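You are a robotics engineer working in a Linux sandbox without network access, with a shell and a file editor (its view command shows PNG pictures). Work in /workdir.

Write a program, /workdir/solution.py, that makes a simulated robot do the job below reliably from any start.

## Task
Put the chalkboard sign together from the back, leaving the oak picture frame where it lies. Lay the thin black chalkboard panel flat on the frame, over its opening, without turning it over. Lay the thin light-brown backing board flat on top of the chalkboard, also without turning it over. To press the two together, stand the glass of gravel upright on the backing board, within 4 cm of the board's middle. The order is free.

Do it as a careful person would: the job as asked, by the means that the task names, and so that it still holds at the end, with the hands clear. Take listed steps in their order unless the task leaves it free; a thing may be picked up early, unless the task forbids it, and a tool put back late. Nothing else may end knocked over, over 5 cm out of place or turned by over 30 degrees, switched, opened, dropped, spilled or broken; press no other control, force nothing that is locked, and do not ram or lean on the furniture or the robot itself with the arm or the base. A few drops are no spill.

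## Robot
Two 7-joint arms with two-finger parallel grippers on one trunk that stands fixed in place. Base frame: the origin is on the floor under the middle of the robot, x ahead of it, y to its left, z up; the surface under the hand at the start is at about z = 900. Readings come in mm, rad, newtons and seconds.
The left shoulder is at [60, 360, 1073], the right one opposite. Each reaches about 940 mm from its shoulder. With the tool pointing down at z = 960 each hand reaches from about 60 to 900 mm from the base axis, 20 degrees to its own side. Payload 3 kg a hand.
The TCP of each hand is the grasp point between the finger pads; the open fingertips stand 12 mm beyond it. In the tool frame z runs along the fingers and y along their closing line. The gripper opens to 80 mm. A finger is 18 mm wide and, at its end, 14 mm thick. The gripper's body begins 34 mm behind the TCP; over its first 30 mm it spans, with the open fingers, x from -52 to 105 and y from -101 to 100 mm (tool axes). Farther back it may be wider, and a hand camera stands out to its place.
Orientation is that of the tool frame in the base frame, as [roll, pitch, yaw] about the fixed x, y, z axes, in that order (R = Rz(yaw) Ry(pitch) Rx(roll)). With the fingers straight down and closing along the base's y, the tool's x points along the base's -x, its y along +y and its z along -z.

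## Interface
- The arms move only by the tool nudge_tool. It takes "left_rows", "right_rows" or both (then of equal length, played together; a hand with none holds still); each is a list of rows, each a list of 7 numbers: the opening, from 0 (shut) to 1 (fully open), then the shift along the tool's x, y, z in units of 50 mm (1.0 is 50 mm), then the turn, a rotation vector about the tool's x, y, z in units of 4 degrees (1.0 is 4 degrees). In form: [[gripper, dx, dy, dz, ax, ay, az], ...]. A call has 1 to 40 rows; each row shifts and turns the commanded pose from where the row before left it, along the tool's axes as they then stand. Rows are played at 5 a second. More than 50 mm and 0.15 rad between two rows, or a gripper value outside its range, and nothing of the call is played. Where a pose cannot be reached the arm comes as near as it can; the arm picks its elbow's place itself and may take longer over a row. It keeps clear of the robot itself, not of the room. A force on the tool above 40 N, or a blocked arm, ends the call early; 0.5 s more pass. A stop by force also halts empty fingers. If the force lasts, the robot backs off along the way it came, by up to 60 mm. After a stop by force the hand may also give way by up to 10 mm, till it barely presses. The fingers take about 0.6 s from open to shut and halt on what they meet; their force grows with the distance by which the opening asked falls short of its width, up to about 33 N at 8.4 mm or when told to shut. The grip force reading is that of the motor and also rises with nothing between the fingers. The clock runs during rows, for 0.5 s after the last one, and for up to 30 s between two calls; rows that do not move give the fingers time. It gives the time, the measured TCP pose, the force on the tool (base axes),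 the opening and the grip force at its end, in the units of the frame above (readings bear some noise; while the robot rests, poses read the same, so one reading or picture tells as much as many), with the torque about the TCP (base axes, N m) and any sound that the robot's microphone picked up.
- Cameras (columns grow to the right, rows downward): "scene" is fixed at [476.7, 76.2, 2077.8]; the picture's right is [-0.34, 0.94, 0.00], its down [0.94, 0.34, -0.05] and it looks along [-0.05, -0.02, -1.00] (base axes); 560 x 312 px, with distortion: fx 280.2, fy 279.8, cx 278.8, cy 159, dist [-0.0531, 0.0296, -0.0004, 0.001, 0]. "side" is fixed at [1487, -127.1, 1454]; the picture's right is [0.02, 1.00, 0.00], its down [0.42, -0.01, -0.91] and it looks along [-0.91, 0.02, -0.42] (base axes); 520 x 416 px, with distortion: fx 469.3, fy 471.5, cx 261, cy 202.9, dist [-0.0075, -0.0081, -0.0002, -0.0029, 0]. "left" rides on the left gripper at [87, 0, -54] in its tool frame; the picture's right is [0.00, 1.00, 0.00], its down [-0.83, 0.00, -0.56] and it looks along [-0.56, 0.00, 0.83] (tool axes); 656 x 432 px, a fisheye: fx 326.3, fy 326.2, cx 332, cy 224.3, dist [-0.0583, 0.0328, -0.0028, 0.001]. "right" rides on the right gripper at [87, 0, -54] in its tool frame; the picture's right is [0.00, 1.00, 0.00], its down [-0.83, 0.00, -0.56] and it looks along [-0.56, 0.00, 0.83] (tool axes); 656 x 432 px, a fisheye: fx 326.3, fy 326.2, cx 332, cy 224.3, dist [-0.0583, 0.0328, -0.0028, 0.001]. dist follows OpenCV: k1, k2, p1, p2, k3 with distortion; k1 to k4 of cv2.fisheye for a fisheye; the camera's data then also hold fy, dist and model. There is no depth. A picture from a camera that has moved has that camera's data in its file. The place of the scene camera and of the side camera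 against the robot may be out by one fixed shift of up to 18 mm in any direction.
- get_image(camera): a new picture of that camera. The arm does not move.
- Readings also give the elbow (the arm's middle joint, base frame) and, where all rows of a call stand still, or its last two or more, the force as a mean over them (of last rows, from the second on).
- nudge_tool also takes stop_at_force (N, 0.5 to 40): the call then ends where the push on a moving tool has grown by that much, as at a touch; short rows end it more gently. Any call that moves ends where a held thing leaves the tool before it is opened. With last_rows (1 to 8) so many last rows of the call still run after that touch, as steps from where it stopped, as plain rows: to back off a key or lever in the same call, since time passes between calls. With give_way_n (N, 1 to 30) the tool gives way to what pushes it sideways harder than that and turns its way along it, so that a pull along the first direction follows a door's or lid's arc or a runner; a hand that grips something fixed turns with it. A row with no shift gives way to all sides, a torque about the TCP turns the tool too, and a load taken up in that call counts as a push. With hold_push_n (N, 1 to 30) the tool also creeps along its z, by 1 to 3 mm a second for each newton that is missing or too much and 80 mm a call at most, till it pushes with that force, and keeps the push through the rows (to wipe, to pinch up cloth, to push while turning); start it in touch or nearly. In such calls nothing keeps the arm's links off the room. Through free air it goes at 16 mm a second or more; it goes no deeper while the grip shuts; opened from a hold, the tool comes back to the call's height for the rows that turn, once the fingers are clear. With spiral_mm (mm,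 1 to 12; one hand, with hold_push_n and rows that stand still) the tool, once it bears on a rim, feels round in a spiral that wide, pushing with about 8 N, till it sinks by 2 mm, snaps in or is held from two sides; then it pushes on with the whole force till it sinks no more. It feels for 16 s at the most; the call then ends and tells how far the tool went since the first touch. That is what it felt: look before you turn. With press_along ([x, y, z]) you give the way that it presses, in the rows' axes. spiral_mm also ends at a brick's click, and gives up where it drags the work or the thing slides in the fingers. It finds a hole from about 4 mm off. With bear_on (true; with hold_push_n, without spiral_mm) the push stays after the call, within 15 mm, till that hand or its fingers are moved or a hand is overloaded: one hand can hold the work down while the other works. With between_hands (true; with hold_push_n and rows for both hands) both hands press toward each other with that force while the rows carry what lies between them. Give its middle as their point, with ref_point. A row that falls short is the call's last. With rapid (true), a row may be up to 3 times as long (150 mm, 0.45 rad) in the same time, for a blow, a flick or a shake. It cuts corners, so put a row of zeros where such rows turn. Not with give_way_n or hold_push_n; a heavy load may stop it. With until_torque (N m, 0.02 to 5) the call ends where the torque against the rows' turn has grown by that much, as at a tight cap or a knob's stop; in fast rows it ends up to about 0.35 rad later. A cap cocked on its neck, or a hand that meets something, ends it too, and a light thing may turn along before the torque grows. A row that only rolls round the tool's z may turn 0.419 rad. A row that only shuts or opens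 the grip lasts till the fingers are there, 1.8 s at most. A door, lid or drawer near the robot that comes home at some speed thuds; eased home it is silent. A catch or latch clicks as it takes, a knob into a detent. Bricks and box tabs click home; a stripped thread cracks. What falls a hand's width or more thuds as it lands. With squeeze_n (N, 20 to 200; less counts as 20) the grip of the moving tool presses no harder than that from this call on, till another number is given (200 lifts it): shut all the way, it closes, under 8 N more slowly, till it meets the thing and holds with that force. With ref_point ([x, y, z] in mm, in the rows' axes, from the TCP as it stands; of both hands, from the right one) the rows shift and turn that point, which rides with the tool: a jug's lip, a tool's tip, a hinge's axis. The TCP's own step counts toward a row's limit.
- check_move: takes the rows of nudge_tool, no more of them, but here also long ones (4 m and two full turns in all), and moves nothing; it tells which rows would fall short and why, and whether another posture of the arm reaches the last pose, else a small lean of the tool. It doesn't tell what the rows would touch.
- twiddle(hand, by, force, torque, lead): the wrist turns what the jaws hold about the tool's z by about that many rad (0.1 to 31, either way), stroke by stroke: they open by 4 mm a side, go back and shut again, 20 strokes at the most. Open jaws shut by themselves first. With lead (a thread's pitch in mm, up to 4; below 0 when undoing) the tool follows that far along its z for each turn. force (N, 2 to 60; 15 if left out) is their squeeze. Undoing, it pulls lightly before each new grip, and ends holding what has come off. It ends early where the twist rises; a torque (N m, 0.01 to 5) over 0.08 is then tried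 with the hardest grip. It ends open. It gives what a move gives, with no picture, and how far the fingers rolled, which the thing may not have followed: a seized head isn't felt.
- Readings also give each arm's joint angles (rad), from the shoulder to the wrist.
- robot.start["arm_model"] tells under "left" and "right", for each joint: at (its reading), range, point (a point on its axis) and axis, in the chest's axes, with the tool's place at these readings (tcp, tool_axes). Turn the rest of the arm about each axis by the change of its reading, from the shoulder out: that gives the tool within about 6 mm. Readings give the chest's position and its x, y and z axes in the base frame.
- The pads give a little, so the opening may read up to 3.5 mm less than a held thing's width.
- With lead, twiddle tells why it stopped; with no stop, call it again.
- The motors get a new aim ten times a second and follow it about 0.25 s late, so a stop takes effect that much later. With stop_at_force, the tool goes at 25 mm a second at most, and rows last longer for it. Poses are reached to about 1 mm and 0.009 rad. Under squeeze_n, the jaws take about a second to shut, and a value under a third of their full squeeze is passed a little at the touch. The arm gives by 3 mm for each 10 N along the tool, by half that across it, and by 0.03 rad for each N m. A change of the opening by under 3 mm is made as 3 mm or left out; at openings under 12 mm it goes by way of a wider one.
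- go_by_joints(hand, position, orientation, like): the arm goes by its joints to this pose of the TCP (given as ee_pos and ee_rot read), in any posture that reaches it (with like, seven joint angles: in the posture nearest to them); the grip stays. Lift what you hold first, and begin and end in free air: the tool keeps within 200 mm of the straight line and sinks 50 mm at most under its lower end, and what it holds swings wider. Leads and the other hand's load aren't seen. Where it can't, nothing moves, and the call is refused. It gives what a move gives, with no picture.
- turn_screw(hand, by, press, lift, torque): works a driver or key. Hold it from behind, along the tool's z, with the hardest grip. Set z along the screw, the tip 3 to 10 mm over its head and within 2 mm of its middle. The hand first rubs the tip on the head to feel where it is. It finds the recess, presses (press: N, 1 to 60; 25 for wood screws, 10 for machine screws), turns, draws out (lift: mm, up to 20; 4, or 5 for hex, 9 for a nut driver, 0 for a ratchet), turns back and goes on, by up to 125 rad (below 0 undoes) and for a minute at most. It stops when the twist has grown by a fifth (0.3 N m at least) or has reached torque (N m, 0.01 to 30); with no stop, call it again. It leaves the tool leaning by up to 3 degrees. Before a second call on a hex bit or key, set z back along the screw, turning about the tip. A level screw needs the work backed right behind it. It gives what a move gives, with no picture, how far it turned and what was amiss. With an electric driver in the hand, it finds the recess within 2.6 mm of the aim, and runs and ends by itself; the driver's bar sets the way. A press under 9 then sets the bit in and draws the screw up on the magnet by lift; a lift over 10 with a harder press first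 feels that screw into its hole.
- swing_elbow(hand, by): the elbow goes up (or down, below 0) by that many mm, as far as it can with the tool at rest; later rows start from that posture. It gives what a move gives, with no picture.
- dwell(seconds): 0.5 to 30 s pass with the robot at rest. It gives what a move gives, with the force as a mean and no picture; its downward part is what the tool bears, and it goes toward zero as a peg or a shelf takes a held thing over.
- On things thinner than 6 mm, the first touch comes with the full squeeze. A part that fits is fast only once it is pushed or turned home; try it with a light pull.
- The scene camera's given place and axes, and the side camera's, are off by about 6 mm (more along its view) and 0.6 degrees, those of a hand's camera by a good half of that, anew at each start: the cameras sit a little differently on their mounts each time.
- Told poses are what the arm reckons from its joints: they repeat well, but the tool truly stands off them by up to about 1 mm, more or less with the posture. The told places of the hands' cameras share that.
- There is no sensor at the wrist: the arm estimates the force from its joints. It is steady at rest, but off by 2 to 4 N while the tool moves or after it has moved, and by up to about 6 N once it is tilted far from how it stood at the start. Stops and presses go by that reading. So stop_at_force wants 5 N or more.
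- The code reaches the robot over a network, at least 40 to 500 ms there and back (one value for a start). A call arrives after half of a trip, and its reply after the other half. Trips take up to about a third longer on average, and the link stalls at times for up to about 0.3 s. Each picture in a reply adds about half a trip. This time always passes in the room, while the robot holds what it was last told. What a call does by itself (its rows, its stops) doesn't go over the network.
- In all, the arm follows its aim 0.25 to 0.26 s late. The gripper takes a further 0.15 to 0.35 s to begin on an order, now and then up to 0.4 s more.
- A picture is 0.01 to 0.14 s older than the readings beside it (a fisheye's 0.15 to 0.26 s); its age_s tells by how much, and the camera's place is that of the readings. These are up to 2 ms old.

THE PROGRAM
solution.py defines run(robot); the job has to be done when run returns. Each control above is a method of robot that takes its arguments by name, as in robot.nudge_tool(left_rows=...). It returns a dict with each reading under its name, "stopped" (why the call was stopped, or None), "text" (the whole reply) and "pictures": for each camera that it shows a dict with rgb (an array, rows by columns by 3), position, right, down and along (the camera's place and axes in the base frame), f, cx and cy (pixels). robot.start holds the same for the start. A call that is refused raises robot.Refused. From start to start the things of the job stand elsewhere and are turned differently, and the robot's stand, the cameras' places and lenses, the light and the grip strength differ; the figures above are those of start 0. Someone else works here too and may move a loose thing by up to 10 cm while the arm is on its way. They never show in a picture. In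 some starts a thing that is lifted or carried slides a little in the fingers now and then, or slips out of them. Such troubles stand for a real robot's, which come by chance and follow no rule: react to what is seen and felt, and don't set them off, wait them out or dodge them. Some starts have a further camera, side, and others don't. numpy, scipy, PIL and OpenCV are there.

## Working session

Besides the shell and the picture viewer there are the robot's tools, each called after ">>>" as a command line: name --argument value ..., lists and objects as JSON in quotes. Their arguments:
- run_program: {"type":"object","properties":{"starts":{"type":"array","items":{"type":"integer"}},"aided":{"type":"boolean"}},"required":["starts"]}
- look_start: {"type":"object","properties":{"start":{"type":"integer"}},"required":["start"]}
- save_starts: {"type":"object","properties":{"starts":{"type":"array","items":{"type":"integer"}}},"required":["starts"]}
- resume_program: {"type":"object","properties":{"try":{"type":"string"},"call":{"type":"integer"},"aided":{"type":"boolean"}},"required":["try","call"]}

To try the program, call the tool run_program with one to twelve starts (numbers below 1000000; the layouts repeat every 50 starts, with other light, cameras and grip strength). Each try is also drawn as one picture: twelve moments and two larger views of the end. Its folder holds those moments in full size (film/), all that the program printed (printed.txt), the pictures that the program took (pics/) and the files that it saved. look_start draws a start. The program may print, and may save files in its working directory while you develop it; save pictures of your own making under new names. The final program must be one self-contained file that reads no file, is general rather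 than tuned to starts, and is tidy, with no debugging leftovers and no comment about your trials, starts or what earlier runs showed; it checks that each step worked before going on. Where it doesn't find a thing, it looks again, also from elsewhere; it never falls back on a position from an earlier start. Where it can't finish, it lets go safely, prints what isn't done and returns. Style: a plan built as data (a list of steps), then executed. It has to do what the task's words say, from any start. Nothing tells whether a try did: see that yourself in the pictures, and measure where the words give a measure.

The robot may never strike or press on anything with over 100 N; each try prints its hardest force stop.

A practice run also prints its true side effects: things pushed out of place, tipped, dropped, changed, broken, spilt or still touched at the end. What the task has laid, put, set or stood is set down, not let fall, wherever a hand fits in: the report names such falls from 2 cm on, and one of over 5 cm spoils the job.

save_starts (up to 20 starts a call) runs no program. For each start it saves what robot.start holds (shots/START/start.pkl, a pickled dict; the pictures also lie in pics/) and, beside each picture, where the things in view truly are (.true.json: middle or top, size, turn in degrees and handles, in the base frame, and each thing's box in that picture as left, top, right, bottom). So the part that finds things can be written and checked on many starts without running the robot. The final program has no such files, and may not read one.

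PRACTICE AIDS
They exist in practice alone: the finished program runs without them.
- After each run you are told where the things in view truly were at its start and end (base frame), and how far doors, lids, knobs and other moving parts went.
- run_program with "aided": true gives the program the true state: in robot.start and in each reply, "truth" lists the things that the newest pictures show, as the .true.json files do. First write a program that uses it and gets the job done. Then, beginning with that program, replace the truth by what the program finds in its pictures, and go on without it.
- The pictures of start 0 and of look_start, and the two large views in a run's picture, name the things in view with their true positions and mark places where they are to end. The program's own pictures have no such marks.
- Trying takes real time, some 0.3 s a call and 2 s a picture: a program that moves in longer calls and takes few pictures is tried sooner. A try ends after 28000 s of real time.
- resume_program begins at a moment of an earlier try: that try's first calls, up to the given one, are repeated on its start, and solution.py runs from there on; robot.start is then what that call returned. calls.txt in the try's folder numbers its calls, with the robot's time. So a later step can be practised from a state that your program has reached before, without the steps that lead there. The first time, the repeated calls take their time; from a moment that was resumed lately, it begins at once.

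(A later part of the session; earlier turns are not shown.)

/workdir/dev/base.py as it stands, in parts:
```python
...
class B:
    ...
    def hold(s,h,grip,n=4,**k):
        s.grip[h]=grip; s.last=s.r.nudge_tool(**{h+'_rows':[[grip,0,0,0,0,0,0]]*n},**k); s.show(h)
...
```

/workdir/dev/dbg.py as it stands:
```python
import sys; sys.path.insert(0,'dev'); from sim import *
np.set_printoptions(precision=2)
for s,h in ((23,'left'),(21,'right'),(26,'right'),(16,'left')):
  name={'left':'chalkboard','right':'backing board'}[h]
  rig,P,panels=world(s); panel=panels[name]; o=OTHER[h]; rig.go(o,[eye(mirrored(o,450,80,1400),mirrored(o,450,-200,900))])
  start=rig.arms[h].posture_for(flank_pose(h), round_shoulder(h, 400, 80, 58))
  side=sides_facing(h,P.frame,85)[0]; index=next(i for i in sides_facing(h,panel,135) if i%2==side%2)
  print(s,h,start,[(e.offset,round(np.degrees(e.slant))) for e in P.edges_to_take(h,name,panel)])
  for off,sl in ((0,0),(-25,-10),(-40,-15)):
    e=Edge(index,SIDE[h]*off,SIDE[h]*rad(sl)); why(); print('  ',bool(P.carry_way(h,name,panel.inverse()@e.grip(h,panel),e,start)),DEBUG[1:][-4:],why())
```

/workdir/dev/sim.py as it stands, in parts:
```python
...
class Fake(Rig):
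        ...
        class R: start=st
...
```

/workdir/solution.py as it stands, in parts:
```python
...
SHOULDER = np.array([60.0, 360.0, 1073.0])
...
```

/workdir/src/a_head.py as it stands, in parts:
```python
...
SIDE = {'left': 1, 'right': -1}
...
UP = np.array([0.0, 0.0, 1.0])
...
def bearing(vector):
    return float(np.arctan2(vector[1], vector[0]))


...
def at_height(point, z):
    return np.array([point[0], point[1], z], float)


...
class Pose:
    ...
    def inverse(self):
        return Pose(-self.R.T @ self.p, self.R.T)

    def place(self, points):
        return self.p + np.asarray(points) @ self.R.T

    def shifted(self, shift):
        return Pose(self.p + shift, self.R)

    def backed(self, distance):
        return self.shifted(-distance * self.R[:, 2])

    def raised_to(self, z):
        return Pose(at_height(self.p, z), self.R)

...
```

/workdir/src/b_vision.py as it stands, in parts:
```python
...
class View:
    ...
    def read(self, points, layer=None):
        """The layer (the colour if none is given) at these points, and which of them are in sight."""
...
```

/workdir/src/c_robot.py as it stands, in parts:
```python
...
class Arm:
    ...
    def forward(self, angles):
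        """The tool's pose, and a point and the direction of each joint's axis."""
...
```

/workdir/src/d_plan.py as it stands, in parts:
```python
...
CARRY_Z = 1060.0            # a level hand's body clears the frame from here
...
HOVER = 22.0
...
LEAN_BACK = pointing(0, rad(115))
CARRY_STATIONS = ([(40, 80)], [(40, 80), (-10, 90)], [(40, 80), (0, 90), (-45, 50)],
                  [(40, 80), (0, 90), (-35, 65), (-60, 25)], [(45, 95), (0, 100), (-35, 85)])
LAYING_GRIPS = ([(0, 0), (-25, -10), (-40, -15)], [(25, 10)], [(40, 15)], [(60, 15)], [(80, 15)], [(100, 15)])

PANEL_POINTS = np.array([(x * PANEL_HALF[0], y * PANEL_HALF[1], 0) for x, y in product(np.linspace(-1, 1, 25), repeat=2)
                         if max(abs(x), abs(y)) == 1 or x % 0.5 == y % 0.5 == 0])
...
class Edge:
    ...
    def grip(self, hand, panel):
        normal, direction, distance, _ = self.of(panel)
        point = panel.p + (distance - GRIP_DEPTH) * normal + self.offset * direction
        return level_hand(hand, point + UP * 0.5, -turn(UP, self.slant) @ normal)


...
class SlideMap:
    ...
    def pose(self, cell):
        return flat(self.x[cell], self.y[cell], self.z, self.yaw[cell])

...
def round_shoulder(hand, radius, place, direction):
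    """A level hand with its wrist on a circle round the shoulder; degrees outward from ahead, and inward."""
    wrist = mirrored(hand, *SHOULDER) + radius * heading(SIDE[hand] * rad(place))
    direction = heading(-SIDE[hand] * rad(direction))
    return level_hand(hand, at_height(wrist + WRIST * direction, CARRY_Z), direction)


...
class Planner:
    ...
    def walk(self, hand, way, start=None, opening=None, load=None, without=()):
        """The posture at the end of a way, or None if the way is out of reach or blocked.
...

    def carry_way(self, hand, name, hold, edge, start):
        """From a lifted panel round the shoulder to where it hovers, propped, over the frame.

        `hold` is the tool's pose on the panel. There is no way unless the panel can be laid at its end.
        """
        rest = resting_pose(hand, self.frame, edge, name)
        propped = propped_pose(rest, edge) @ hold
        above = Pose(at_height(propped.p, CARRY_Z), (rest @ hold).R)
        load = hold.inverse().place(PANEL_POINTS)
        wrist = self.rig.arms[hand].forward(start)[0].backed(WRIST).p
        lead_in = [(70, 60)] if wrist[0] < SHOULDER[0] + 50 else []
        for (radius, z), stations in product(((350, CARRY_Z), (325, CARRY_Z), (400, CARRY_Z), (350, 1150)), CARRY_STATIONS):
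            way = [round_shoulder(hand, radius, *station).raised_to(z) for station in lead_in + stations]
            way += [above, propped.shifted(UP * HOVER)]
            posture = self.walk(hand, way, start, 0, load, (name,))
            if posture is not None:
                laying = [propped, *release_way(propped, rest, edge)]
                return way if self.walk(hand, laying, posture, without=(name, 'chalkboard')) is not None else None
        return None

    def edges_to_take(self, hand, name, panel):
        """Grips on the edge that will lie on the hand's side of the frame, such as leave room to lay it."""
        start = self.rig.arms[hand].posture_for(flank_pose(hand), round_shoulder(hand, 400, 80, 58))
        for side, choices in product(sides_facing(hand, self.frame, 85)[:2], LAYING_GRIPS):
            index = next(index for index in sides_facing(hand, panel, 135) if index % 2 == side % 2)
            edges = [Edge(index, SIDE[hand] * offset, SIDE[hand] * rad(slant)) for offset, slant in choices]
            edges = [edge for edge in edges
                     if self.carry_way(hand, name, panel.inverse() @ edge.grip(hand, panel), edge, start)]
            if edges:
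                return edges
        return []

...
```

```bash
cd /workdir; python3 - <<'E'
s=open('src/d_plan.py').read()
a=s.index("CARRY_STATIONS ="); b=s.index("LAYING_GRIPS")
s=s[:a]+'''CARRY_STATIONS = ([(40, 80)], [(40, 80), (-10, 90)], [(40, 64), (5, 86)], [(45, 55), (15, 72), (-10, 85)],
                  [(40, 70), (0, 90), (-45, 50)], [(40, 70), (0, 90), (-35, 65), (-60, 25)],
                  [(45, 95), (0, 100), (-35, 85)])
'''+s[b:]
s=s.replace("lead_in = [(70, 60)] if","lead_in = [(70, 45)] if")
open('src/d_plan.py','w').write(s)
E
python3 dev/dbg.py;(python3 dev/sim.py 0 6 8 15 16 17 20 > /tmp/s1.txt 2>&1 &  python3 dev/sim.py 21 23 26 29 1 4  > /tmp/s2.txt 2>&1; wait); cat /tmp/s1.txt /tmp/s2.txt | sed 's/|| [a-z]* pitch.*flip//'
```

```text
23 left [ 0.06 -0.97 -1.53  2.6   0.37  1.57 -0.49] [(25, 10)]
   False ['load', 'reach', 'reach', 'load'] {'gun': 12, 'load': 18, 'reach': 10, 'left': 2}
   False ['reach', 'reach', 'left column -11', 'load'] {'gun': 13, 'load': 19, 'reach': 9, 'left': 4}
   False ['reach', 'reach', 'left column -22', 'load'] {'left': 9, 'load': 19, 'gun': 9, 'reach': 9}
21 right [-0.01 -0.37 -1.45  2.55  0.66  1.85 -0.9 ] [(-25, -10)]
   False ['load', 'reach', 'reach', 'load'] {'load': 20, 'reach': 8, 'right': 2}
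   False ['reach', 'reach', 'right column -11', 'load'] {'load': 20, 'reach': 8, 'right': 5}
   False ['reach', 'reach', 'right column -22', 'load'] {'right': 10, 'load': 20, 'reach': 8}
26 right [-0.03 -0.29 -1.42  2.54  0.69  1.9  -0.95] [(-25, -10)]
   False ['load', 'reach', 'reach', 'load'] {'load': 20, 'reach': 8, 'right': 2}
   False ['reach', 'reach', 'right column -11', 'load'] {'load': 20, 'reach': 8, 'right': 5}
   False ['reach', 'reach', 'right column -22', 'load'] {'right': 10, 'load': 20, 'reach': 8}
16 left [-0.02 -0.32 -1.44  2.55  0.68  1.88 -0.93] [(25, 10)]
   False ['load', 'reach', 'reach', 'load'] {'load': 20, 'gun': 5, 'reach': 8, 'left': 2}
   False ['reach', 'reach', 'left column -11', 'load'] {'load': 20, 'gun': 5, 'reach': 8, 'left': 5}
   False ['reach', 'reach', 'left column -22', 'load'] {'left': 10, 'load': 20, 'gun': 5, 'reach': 8}
0 drag [-73. 171.] 0 turn -12 [416. 536.] pick s-25/-10 v2 || drag [-60. -48.] 0 turn -33 [ 398. -440.] pick s0/0 v1  0 2 4 0
6 drag [-81. 110.] 0 pick s-25/-10 v2 || drag [-60. -48.] 0 turn -33 [ 298. -440.] turn 0 [ 298. -456.] pick s0/0 v2  0 2 4 0
8 drag [-74. 107.] 0 turn -18 [366. 504.] pick s-25/-10 v4 || drag [-60. -48.] 0 turn -33 [ 348. -448.] pick s0/0 v1  0 2 4 0
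15 drag [-48.  25.] -6 turn -21 [360. 584.] pick s25/10 v2 || drag [-60. -82.] 0 turn 15 [ 354. -440.] turn 12 [ 354. -464.] pick s0/0 v2  0 2 11 0
16 drag [-95.  74.] 0 turn -12 [416. 488.] turn -18 [416. 528.] turn -3 [416. 536.] pick s25/10 v1 || drag [-60. -88.] 0 turn 9 [ 416. -480.] turn 12 [ 416. -512.] pick s0/0 v1  0 2 15 0
17 drag [-76.   1.] 0 turn 30 [398. 424.] pick s0/0 v1 || drag [-60. -46.] 0 turn -33 [ 398. -488.] pick s0/0 v1  0 2 5 0
20 drag [-99. 142.] 0 turn -21 [366. 512.] turn -9 [366. 536.] pick s40/15 v3 || drag [-60. -80.] 0 turn 9 [ 366. -472.] turn 12 [ 366. -496.] turn 6 [ 366. -512.] pick s0/0 v2  0 2 16 0
21 drag [-43.  66.] 0 turn -15 [316. 568.] pick s0/0 v2 || drag [-60. -82.] 0 turn 12 [ 310. -448.] turn 6 [ 316. -448.] turn 3 [ 322. -456.] turn 6 [ 328. -472.] turn 18 [ 304. -472.] pick s25/10 v2  0 2 18 0
23 drag [-79.  52.] 0 turn -12 [316. 472.] turn -15 [322. 488.] turn -15 [304. 496.] pick s25/10 v3 || drag [-45. -62.] 0 turn 18 [ 316. -544.] pick s0/0 v2  0 2 15 0
26 drag [-90. 114.] 0 turn -18 [322. 576.] pick s25/10 v3 || drag [-60. -82.] 0 turn 12 [ 310. -448.] turn 6 [ 316. -448.] turn 3 [ 322. -456.] turn 6 [ 328. -472.] turn 18 [ 304. -472.] pick s25/10 v2  0 2 19 0
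29 drag [-60.  -2.] 0 turn 12 [348. 408.] pick s60/15 v2 || drag [-60. -32.] 0 turn -33 [ 348. -432.] pick s0/0 v1  0 2 9 0
1 drag [-81.  35.] 6 turn 33 [348. 432.] pick s0/0 v1 || drag [-60. -48.] 0 turn -33 [ 348. -456.] pick s0/0 v1  0 2 4 0
4 drag [-60.  38.] 0 turn 33 [298. 448.] pick s0/0 v2 || drag [-60. -40.] 0 turn -33 [ 298. -432.] turn 0 [ 298. -448.] pick s0/0 v2  0 2 5 0
```

```bash
cd /workdir; sed -i 's/start = self.rig.arms\[hand\].posture_for(flank_pose(hand), round_shoulder(hand, 400, 80, 58))/arm = self.rig.arms[hand]\n        start = arm.with_elbow_raised(arm.posture_for(flank_pose(hand), round_shoulder(hand, 380, 75, 40)))/' src/d_plan.py; (python3 dev/sim.py 0 6 8 15 16 17 20 > /tmp/s1.txt 2>&1 &  python3 dev/sim.py 21 23 26 29 1 4  > /tmp/s2.txt 2>&1; wait); cat /tmp/s1.txt /tmp/s2.txt | sed 's/|| [a-z]* pitch.*flip//'
```

```text
0 drag [-73. 171.] 0 turn -12 [416. 536.] pick s-25/-10 v2 || drag [-60. -48.] 0 turn -33 [ 398. -440.] pick s0/0 v1  0 2 4 0
6 NO LAY {'gun': 98, 'load': 79, 'reach': 349, 'left': 1} || drag [-60. -48.] 0 turn -33 [ 298. -440.] turn 0 [ 298. -456.] pick s0/0 v2  0 2 7 0
8 drag [-74. 107.] 0 turn -18 [366. 504.] pick s-25/-10 v4 || drag [-60. -48.] 0 turn -33 [ 348. -448.] pick s0/0 v1  0 2 5 0
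15 drag [-48.  25.] -6 turn -21 [360. 584.] pick s25/10 v2 || drag [-60. -82.] 0 turn 15 [ 354. -440.] pick s-40/-15 v2  0 2 7 0
16 drag [-95.  74.] 0 turn -9 [416. 488.] pick s-40/-15 v1 || drag [-60. -88.] 0 turn 9 [ 416. -488.] pick s-40/-15 v1  0 2 3 0
17 drag [-76.   1.] 0 turn 30 [398. 424.] pick s0/0 v1 || drag [-60. -46.] 0 turn -33 [ 398. -488.] pick s0/0 v1  0 2 4 0
20 drag [-99. 142.] 0 turn -21 [366. 512.] turn -9 [366. 536.] pick s40/15 v3 || drag [-60. -80.] 0 turn 9 [ 366. -472.] turn 6 [ 366. -488.] pick s-25/-10 v2  0 2 11 0
21 drag [-43.  66.] 0 pick s-25/-10 v2 || drag [-60. -82.] 0 turn 12 [ 310. -448.] turn 9 [ 316. -456.] pick s-25/-10 v2  0 2 6 0
23 drag [-79.  52.] 0 turn -12 [316. 472.] pick s-40/-15 v2 || drag [-45. -62.] 0 turn 9 [ 316. -536.] pick s-25/-10 v2  0 2 9 0
26 NO LAY {'gun': 158, 'reach': 288, 'load': 99, 'left': 2} || drag [-60. -82.] 0 turn 12 [ 310. -448.] pick s-40/-15 v2  0 2 7 0
29 drag [-60.  -2.] 0 turn 12 [348. 408.] pick s60/15 v2 || drag [-60. -32.] 0 turn -33 [ 348. -432.] pick s0/0 v1  0 2 9 0
1 drag [-81.  35.] 6 turn 33 [348. 432.] pick s0/0 v1 || drag [-60. -48.] 0 turn -33 [ 348. -456.] pick s0/0 v1  0 2 4 0
4 NO LAY {'gun': 78, 'load': 79, 'reach': 368, 'left': 2} || drag [-60. -40.] 0 turn -33 [ 298. -440.] turn 0 [ 298. -456.] pick s0/0 v2  0 2 7 0
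```

```bash
cd /workdir; python3 - <<'E'
s=open('src/d_plan.py').read()
s=s.replace("def carry_way(self, hand, name, hold, edge, start):","def carry_way(self, hand, name, hold, edge, start, loaded=True):")
s=s.replace("        load = hold.inverse().place(PANEL_POINTS)\n        wrist","        load = hold.inverse().place(PANEL_POINTS) if loaded else None\n        wrist")
s=s.replace("edge.grip(hand, panel), edge, start)]","edge.grip(hand, panel), edge, start, loaded=False)]")
open('src/d_plan.py','w').write(s)
E
(python3 dev/sim.py $(seq 0 2 29) > /tmp/s1.txt 2>&1 &  python3 dev/sim.py $(seq 1 2 29)  > /tmp/s2.txt 2>&1; wait); cat /tmp/s1.txt /tmp/s2.txt | sed 's/|| [a-z]* pitch.*flip//; s/\[[^]]*\]//g' | sort -n
```

```text
0 drag  0 turn -12  pick s-25/-10 v2 || drag  0 turn -33  pick s0/0 v1  0 2 4 0
1 drag  6 turn 33  pick s0/0 v1 || drag  0 turn -33  pick s0/0 v1  0 2 4 0
2 drag  0 turn 33  pick s0/0 v1 || drag  0 turn -30  pick s0/0 v1  0 2 4 6
3 drag  0 turn 33  pick s0/0 v1 || drag  0 turn -33  pick s0/0 v1  0 2 4 0
4 drag  0 turn 33  pick s0/0 v2 || drag  0 turn -33  turn 0  pick s0/0 v2  0 2 4 0
5 drag  0 turn 33  pick s0/0 v2 || drag  0 turn -33  turn 0  pick s0/0 v2  0 2 4 0
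6 drag  0 pick s-25/-10 v2 || drag  0 turn -33  turn 0  pick s0/0 v2  0 2 4 0
7 drag  0 turn 33  pick s0/0 v1 || drag  0 turn -33  pick s0/0 v1  0 2 4 0
8 drag  0 turn -18  pick s-25/-10 v4 || drag  0 turn -33  pick s0/0 v1  0 2 4 0
9 drag  0 turn 33  pick s0/0 v1 || drag  0 turn -33  pick s0/0 v1  0 2 4 0
10 drag  0 turn 33  pick s0/0 v1 || drag  0 turn -33  pick s0/0 v1  0 2 4 0
11 drag  0 turn 33  pick s0/0 v1 || drag  0 turn -33  pick s0/0 v1  0 2 4 0
12 drag  0 turn 33  pick s0/0 v1 || drag  0 turn -33  pick s0/0 v1  0 2 4 0
13 drag  0 turn 33  pick s0/0 v1 || drag  0 turn -33  pick s0/0 v1  0 2 3 0
14 drag  0 turn 30  turn 0  pick s0/0 v2 || drag  0 turn -33  pick s0/0 v2  0 2 6 0
15 drag  -6 turn -21  pick s25/10 v2 || drag  0 turn 15  pick s-40/-15 v2  0 2 7 0
16 drag  0 turn -9  pick s-40/-15 v1 || drag  0 turn 9  pick s-40/-15 v1  0 2 3 0
17 drag  0 turn 30  pick s0/0 v1 || drag  0 turn -33  pick s0/0 v1  0 2 4 0
18 drag  0 turn 27  pick s0/0 v2 || drag  0 turn -33  pick s0/0 v2  0 2 5 0
19 drag  0 turn 30  pick s0/0 v1 || drag  0 turn -33  pick s0/0 v1  0 2 4 0
20 drag  0 turn -21  turn -9  pick s40/15 v3 || drag  0 turn 9  turn 6  pick s-25/-10 v2  0 2 12 0
21 drag  0 pick s-25/-10 v2 || drag  0 turn 12  turn 9  pick s-25/-10 v2  0 2 5 0
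22 drag  0 turn 33  pick s0/0 v1 || drag  0 turn -33  pick s0/0 v1  0 2 4 0
23 drag  0 turn -12  pick s-40/-15 v2 || drag  0 turn 9  pick s-25/-10 v2  0 2 5 0
24 drag  0 turn 33  pick s0/0 v2 || drag  0 turn -33  pick s0/0 v2  0 2 5 0
25 drag  0 turn 24  pick s0/0 v1 || drag  0 turn -33  pick s0/0 v1  0 2 4 0
26 drag  0 turn -18  pick s25/10 v3 || drag  0 turn 12  pick s-40/-15 v2  0 2 8 0
27 drag  0 drag  3 drag  6 drag  6 drag  0 drag  6 drag  0 LOOP {'gun': 599, 'load': 599, 'reach': 241} || drag  0 turn -33  drag  0 pick s0/0 v2  0 2 96 0
28 drag  0 turn 33  pick s0/0 v1 || drag  0 turn -33  pick s0/0 v1  0 2 4 0
29 drag  0 turn 12  pick s60/15 v2 || drag  0 turn -33  pick s0/0 v1  0 2 8 0
```

```bash
cd /workdir; python3 - <<'E'
s=open('src/d_plan.py').read()
a=s.index("        above = Pose(at_height(propped.p"); b=s.index("            posture = self.walk(hand, way, start, 0, load")
s=s[:a]+'''        load = hold.inverse().place(PANEL_POINTS) if loaded else None
        here = self.rig.arms[hand].forward(start)[0]
        behind = here.backed(WRIST).p[0] < SHOULDER[0] + 50
        lead_in = [(70, 3 - SIDE[hand] * np.degrees(bearing(here.R[:, 2])))] if behind else []
        for (radius, z), stations in product(CARRY_CIRCLES, CARRY_STATIONS):
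            way = [here, *(round_shoulder(hand, radius, *station) for station in lead_in + stations),
                   Pose(propped.p, (rest @ hold).R)]
            way = [pose.raised_to(z) for pose in way] + [propped.shifted(UP * HOVER)]
'''+s[b:]
s=s.replace("CARRY_STATIONS = (","CARRY_CIRCLES = ((350, CARRY_Z), (325, CARRY_Z), (400, CARRY_Z), (350, 1150))\nCARRY_STATIONS = (")
open('src/d_plan.py','w').write(s)
E
(python3 dev/sim.py 27 4 5 6 8 15 > /tmp/s1.txt 2>&1 &  python3 dev/sim.py 20 21 23 26 29 14  > /tmp/s2.txt 2>&1; wait); cat /tmp/s1.txt /tmp/s2.txt | sed 's/|| [a-z]* pitch.*flip//' | sort -n
```

```text
4 drag [-60.  38.] 0 turn 33 [298. 448.] pick s0/0 v3 || drag [-60. -40.] 0 turn -33 [ 298. -432.] turn 0 [ 298. -448.] pick s0/0 v3  0 2 4 0
5 drag [-60.  46.] 0 turn 33 [298. 456.] pick s0/0 v3 || drag [-60. -32.] 0 turn -33 [ 298. -432.] turn 0 [ 298. -448.] pick s0/0 v3  0 2 4 0
6 drag [-81. 110.] 0 pick s-25/-10 v3 || drag [-60. -48.] 0 turn -33 [ 298. -440.] turn 0 [ 298. -456.] pick s0/0 v3  0 2 4 0
8 drag [-74. 107.] 0 turn -18 [366. 504.] pick s-25/-10 v3 || drag [-60. -48.] 0 turn -33 [ 348. -448.] pick s0/0 v2  0 2 5 0
14 drag [-100.   30.] 0 turn 30 [298. 392.] turn 0 [298. 424.] pick s0/0 v3 || drag [-60. -46.] 0 turn -33 [ 298. -496.] pick s0/0 v3  0 2 5 0
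15 drag [-48.  25.] -6 turn -21 [360. 584.] pick s25/10 v3 || drag [-60. -82.] 0 turn 15 [ 354. -440.] pick s-40/-15 v3  0 2 8 0
20 drag [-99. 142.] 0 turn -21 [366. 512.] turn -9 [366. 536.] pick s40/15 v5 || drag [-60. -80.] 0 turn 9 [ 366. -472.] turn 6 [ 366. -488.] pick s-25/-10 v3  0 2 12 0
21 drag [-43.  66.] 0 pick s-25/-10 v3 || drag [-60. -82.] 0 turn 12 [ 310. -448.] turn 9 [ 316. -456.] pick s-25/-10 v3  0 2 5 0
23 drag [-79.  52.] 0 turn -12 [316. 472.] pick s-40/-15 v3 || drag [-45. -62.] 0 turn 9 [ 316. -536.] pick s-25/-10 v3  0 2 5 0
26 drag [-90. 114.] 0 turn -18 [322. 576.] pick s25/10 v3 || drag [-60. -82.] 0 turn 12 [ 310. -448.] pick s-40/-15 v3  0 2 7 0
27 drag [-60.  36.] 0 turn 33 [298. 496.] pick s0/0 v3 || drag [-60. -42.] 0 turn -33 [ 298. -384.] drag [  6. -56.] 0 pick s0/0 v3  0 2 5 0
29 drag [-60.  -2.] 0 turn 12 [348. 408.] pick s60/15 v3 || drag [-60. -32.] 0 turn -33 [ 348. -432.] pick s0/0 v2  0 2 8 0
```

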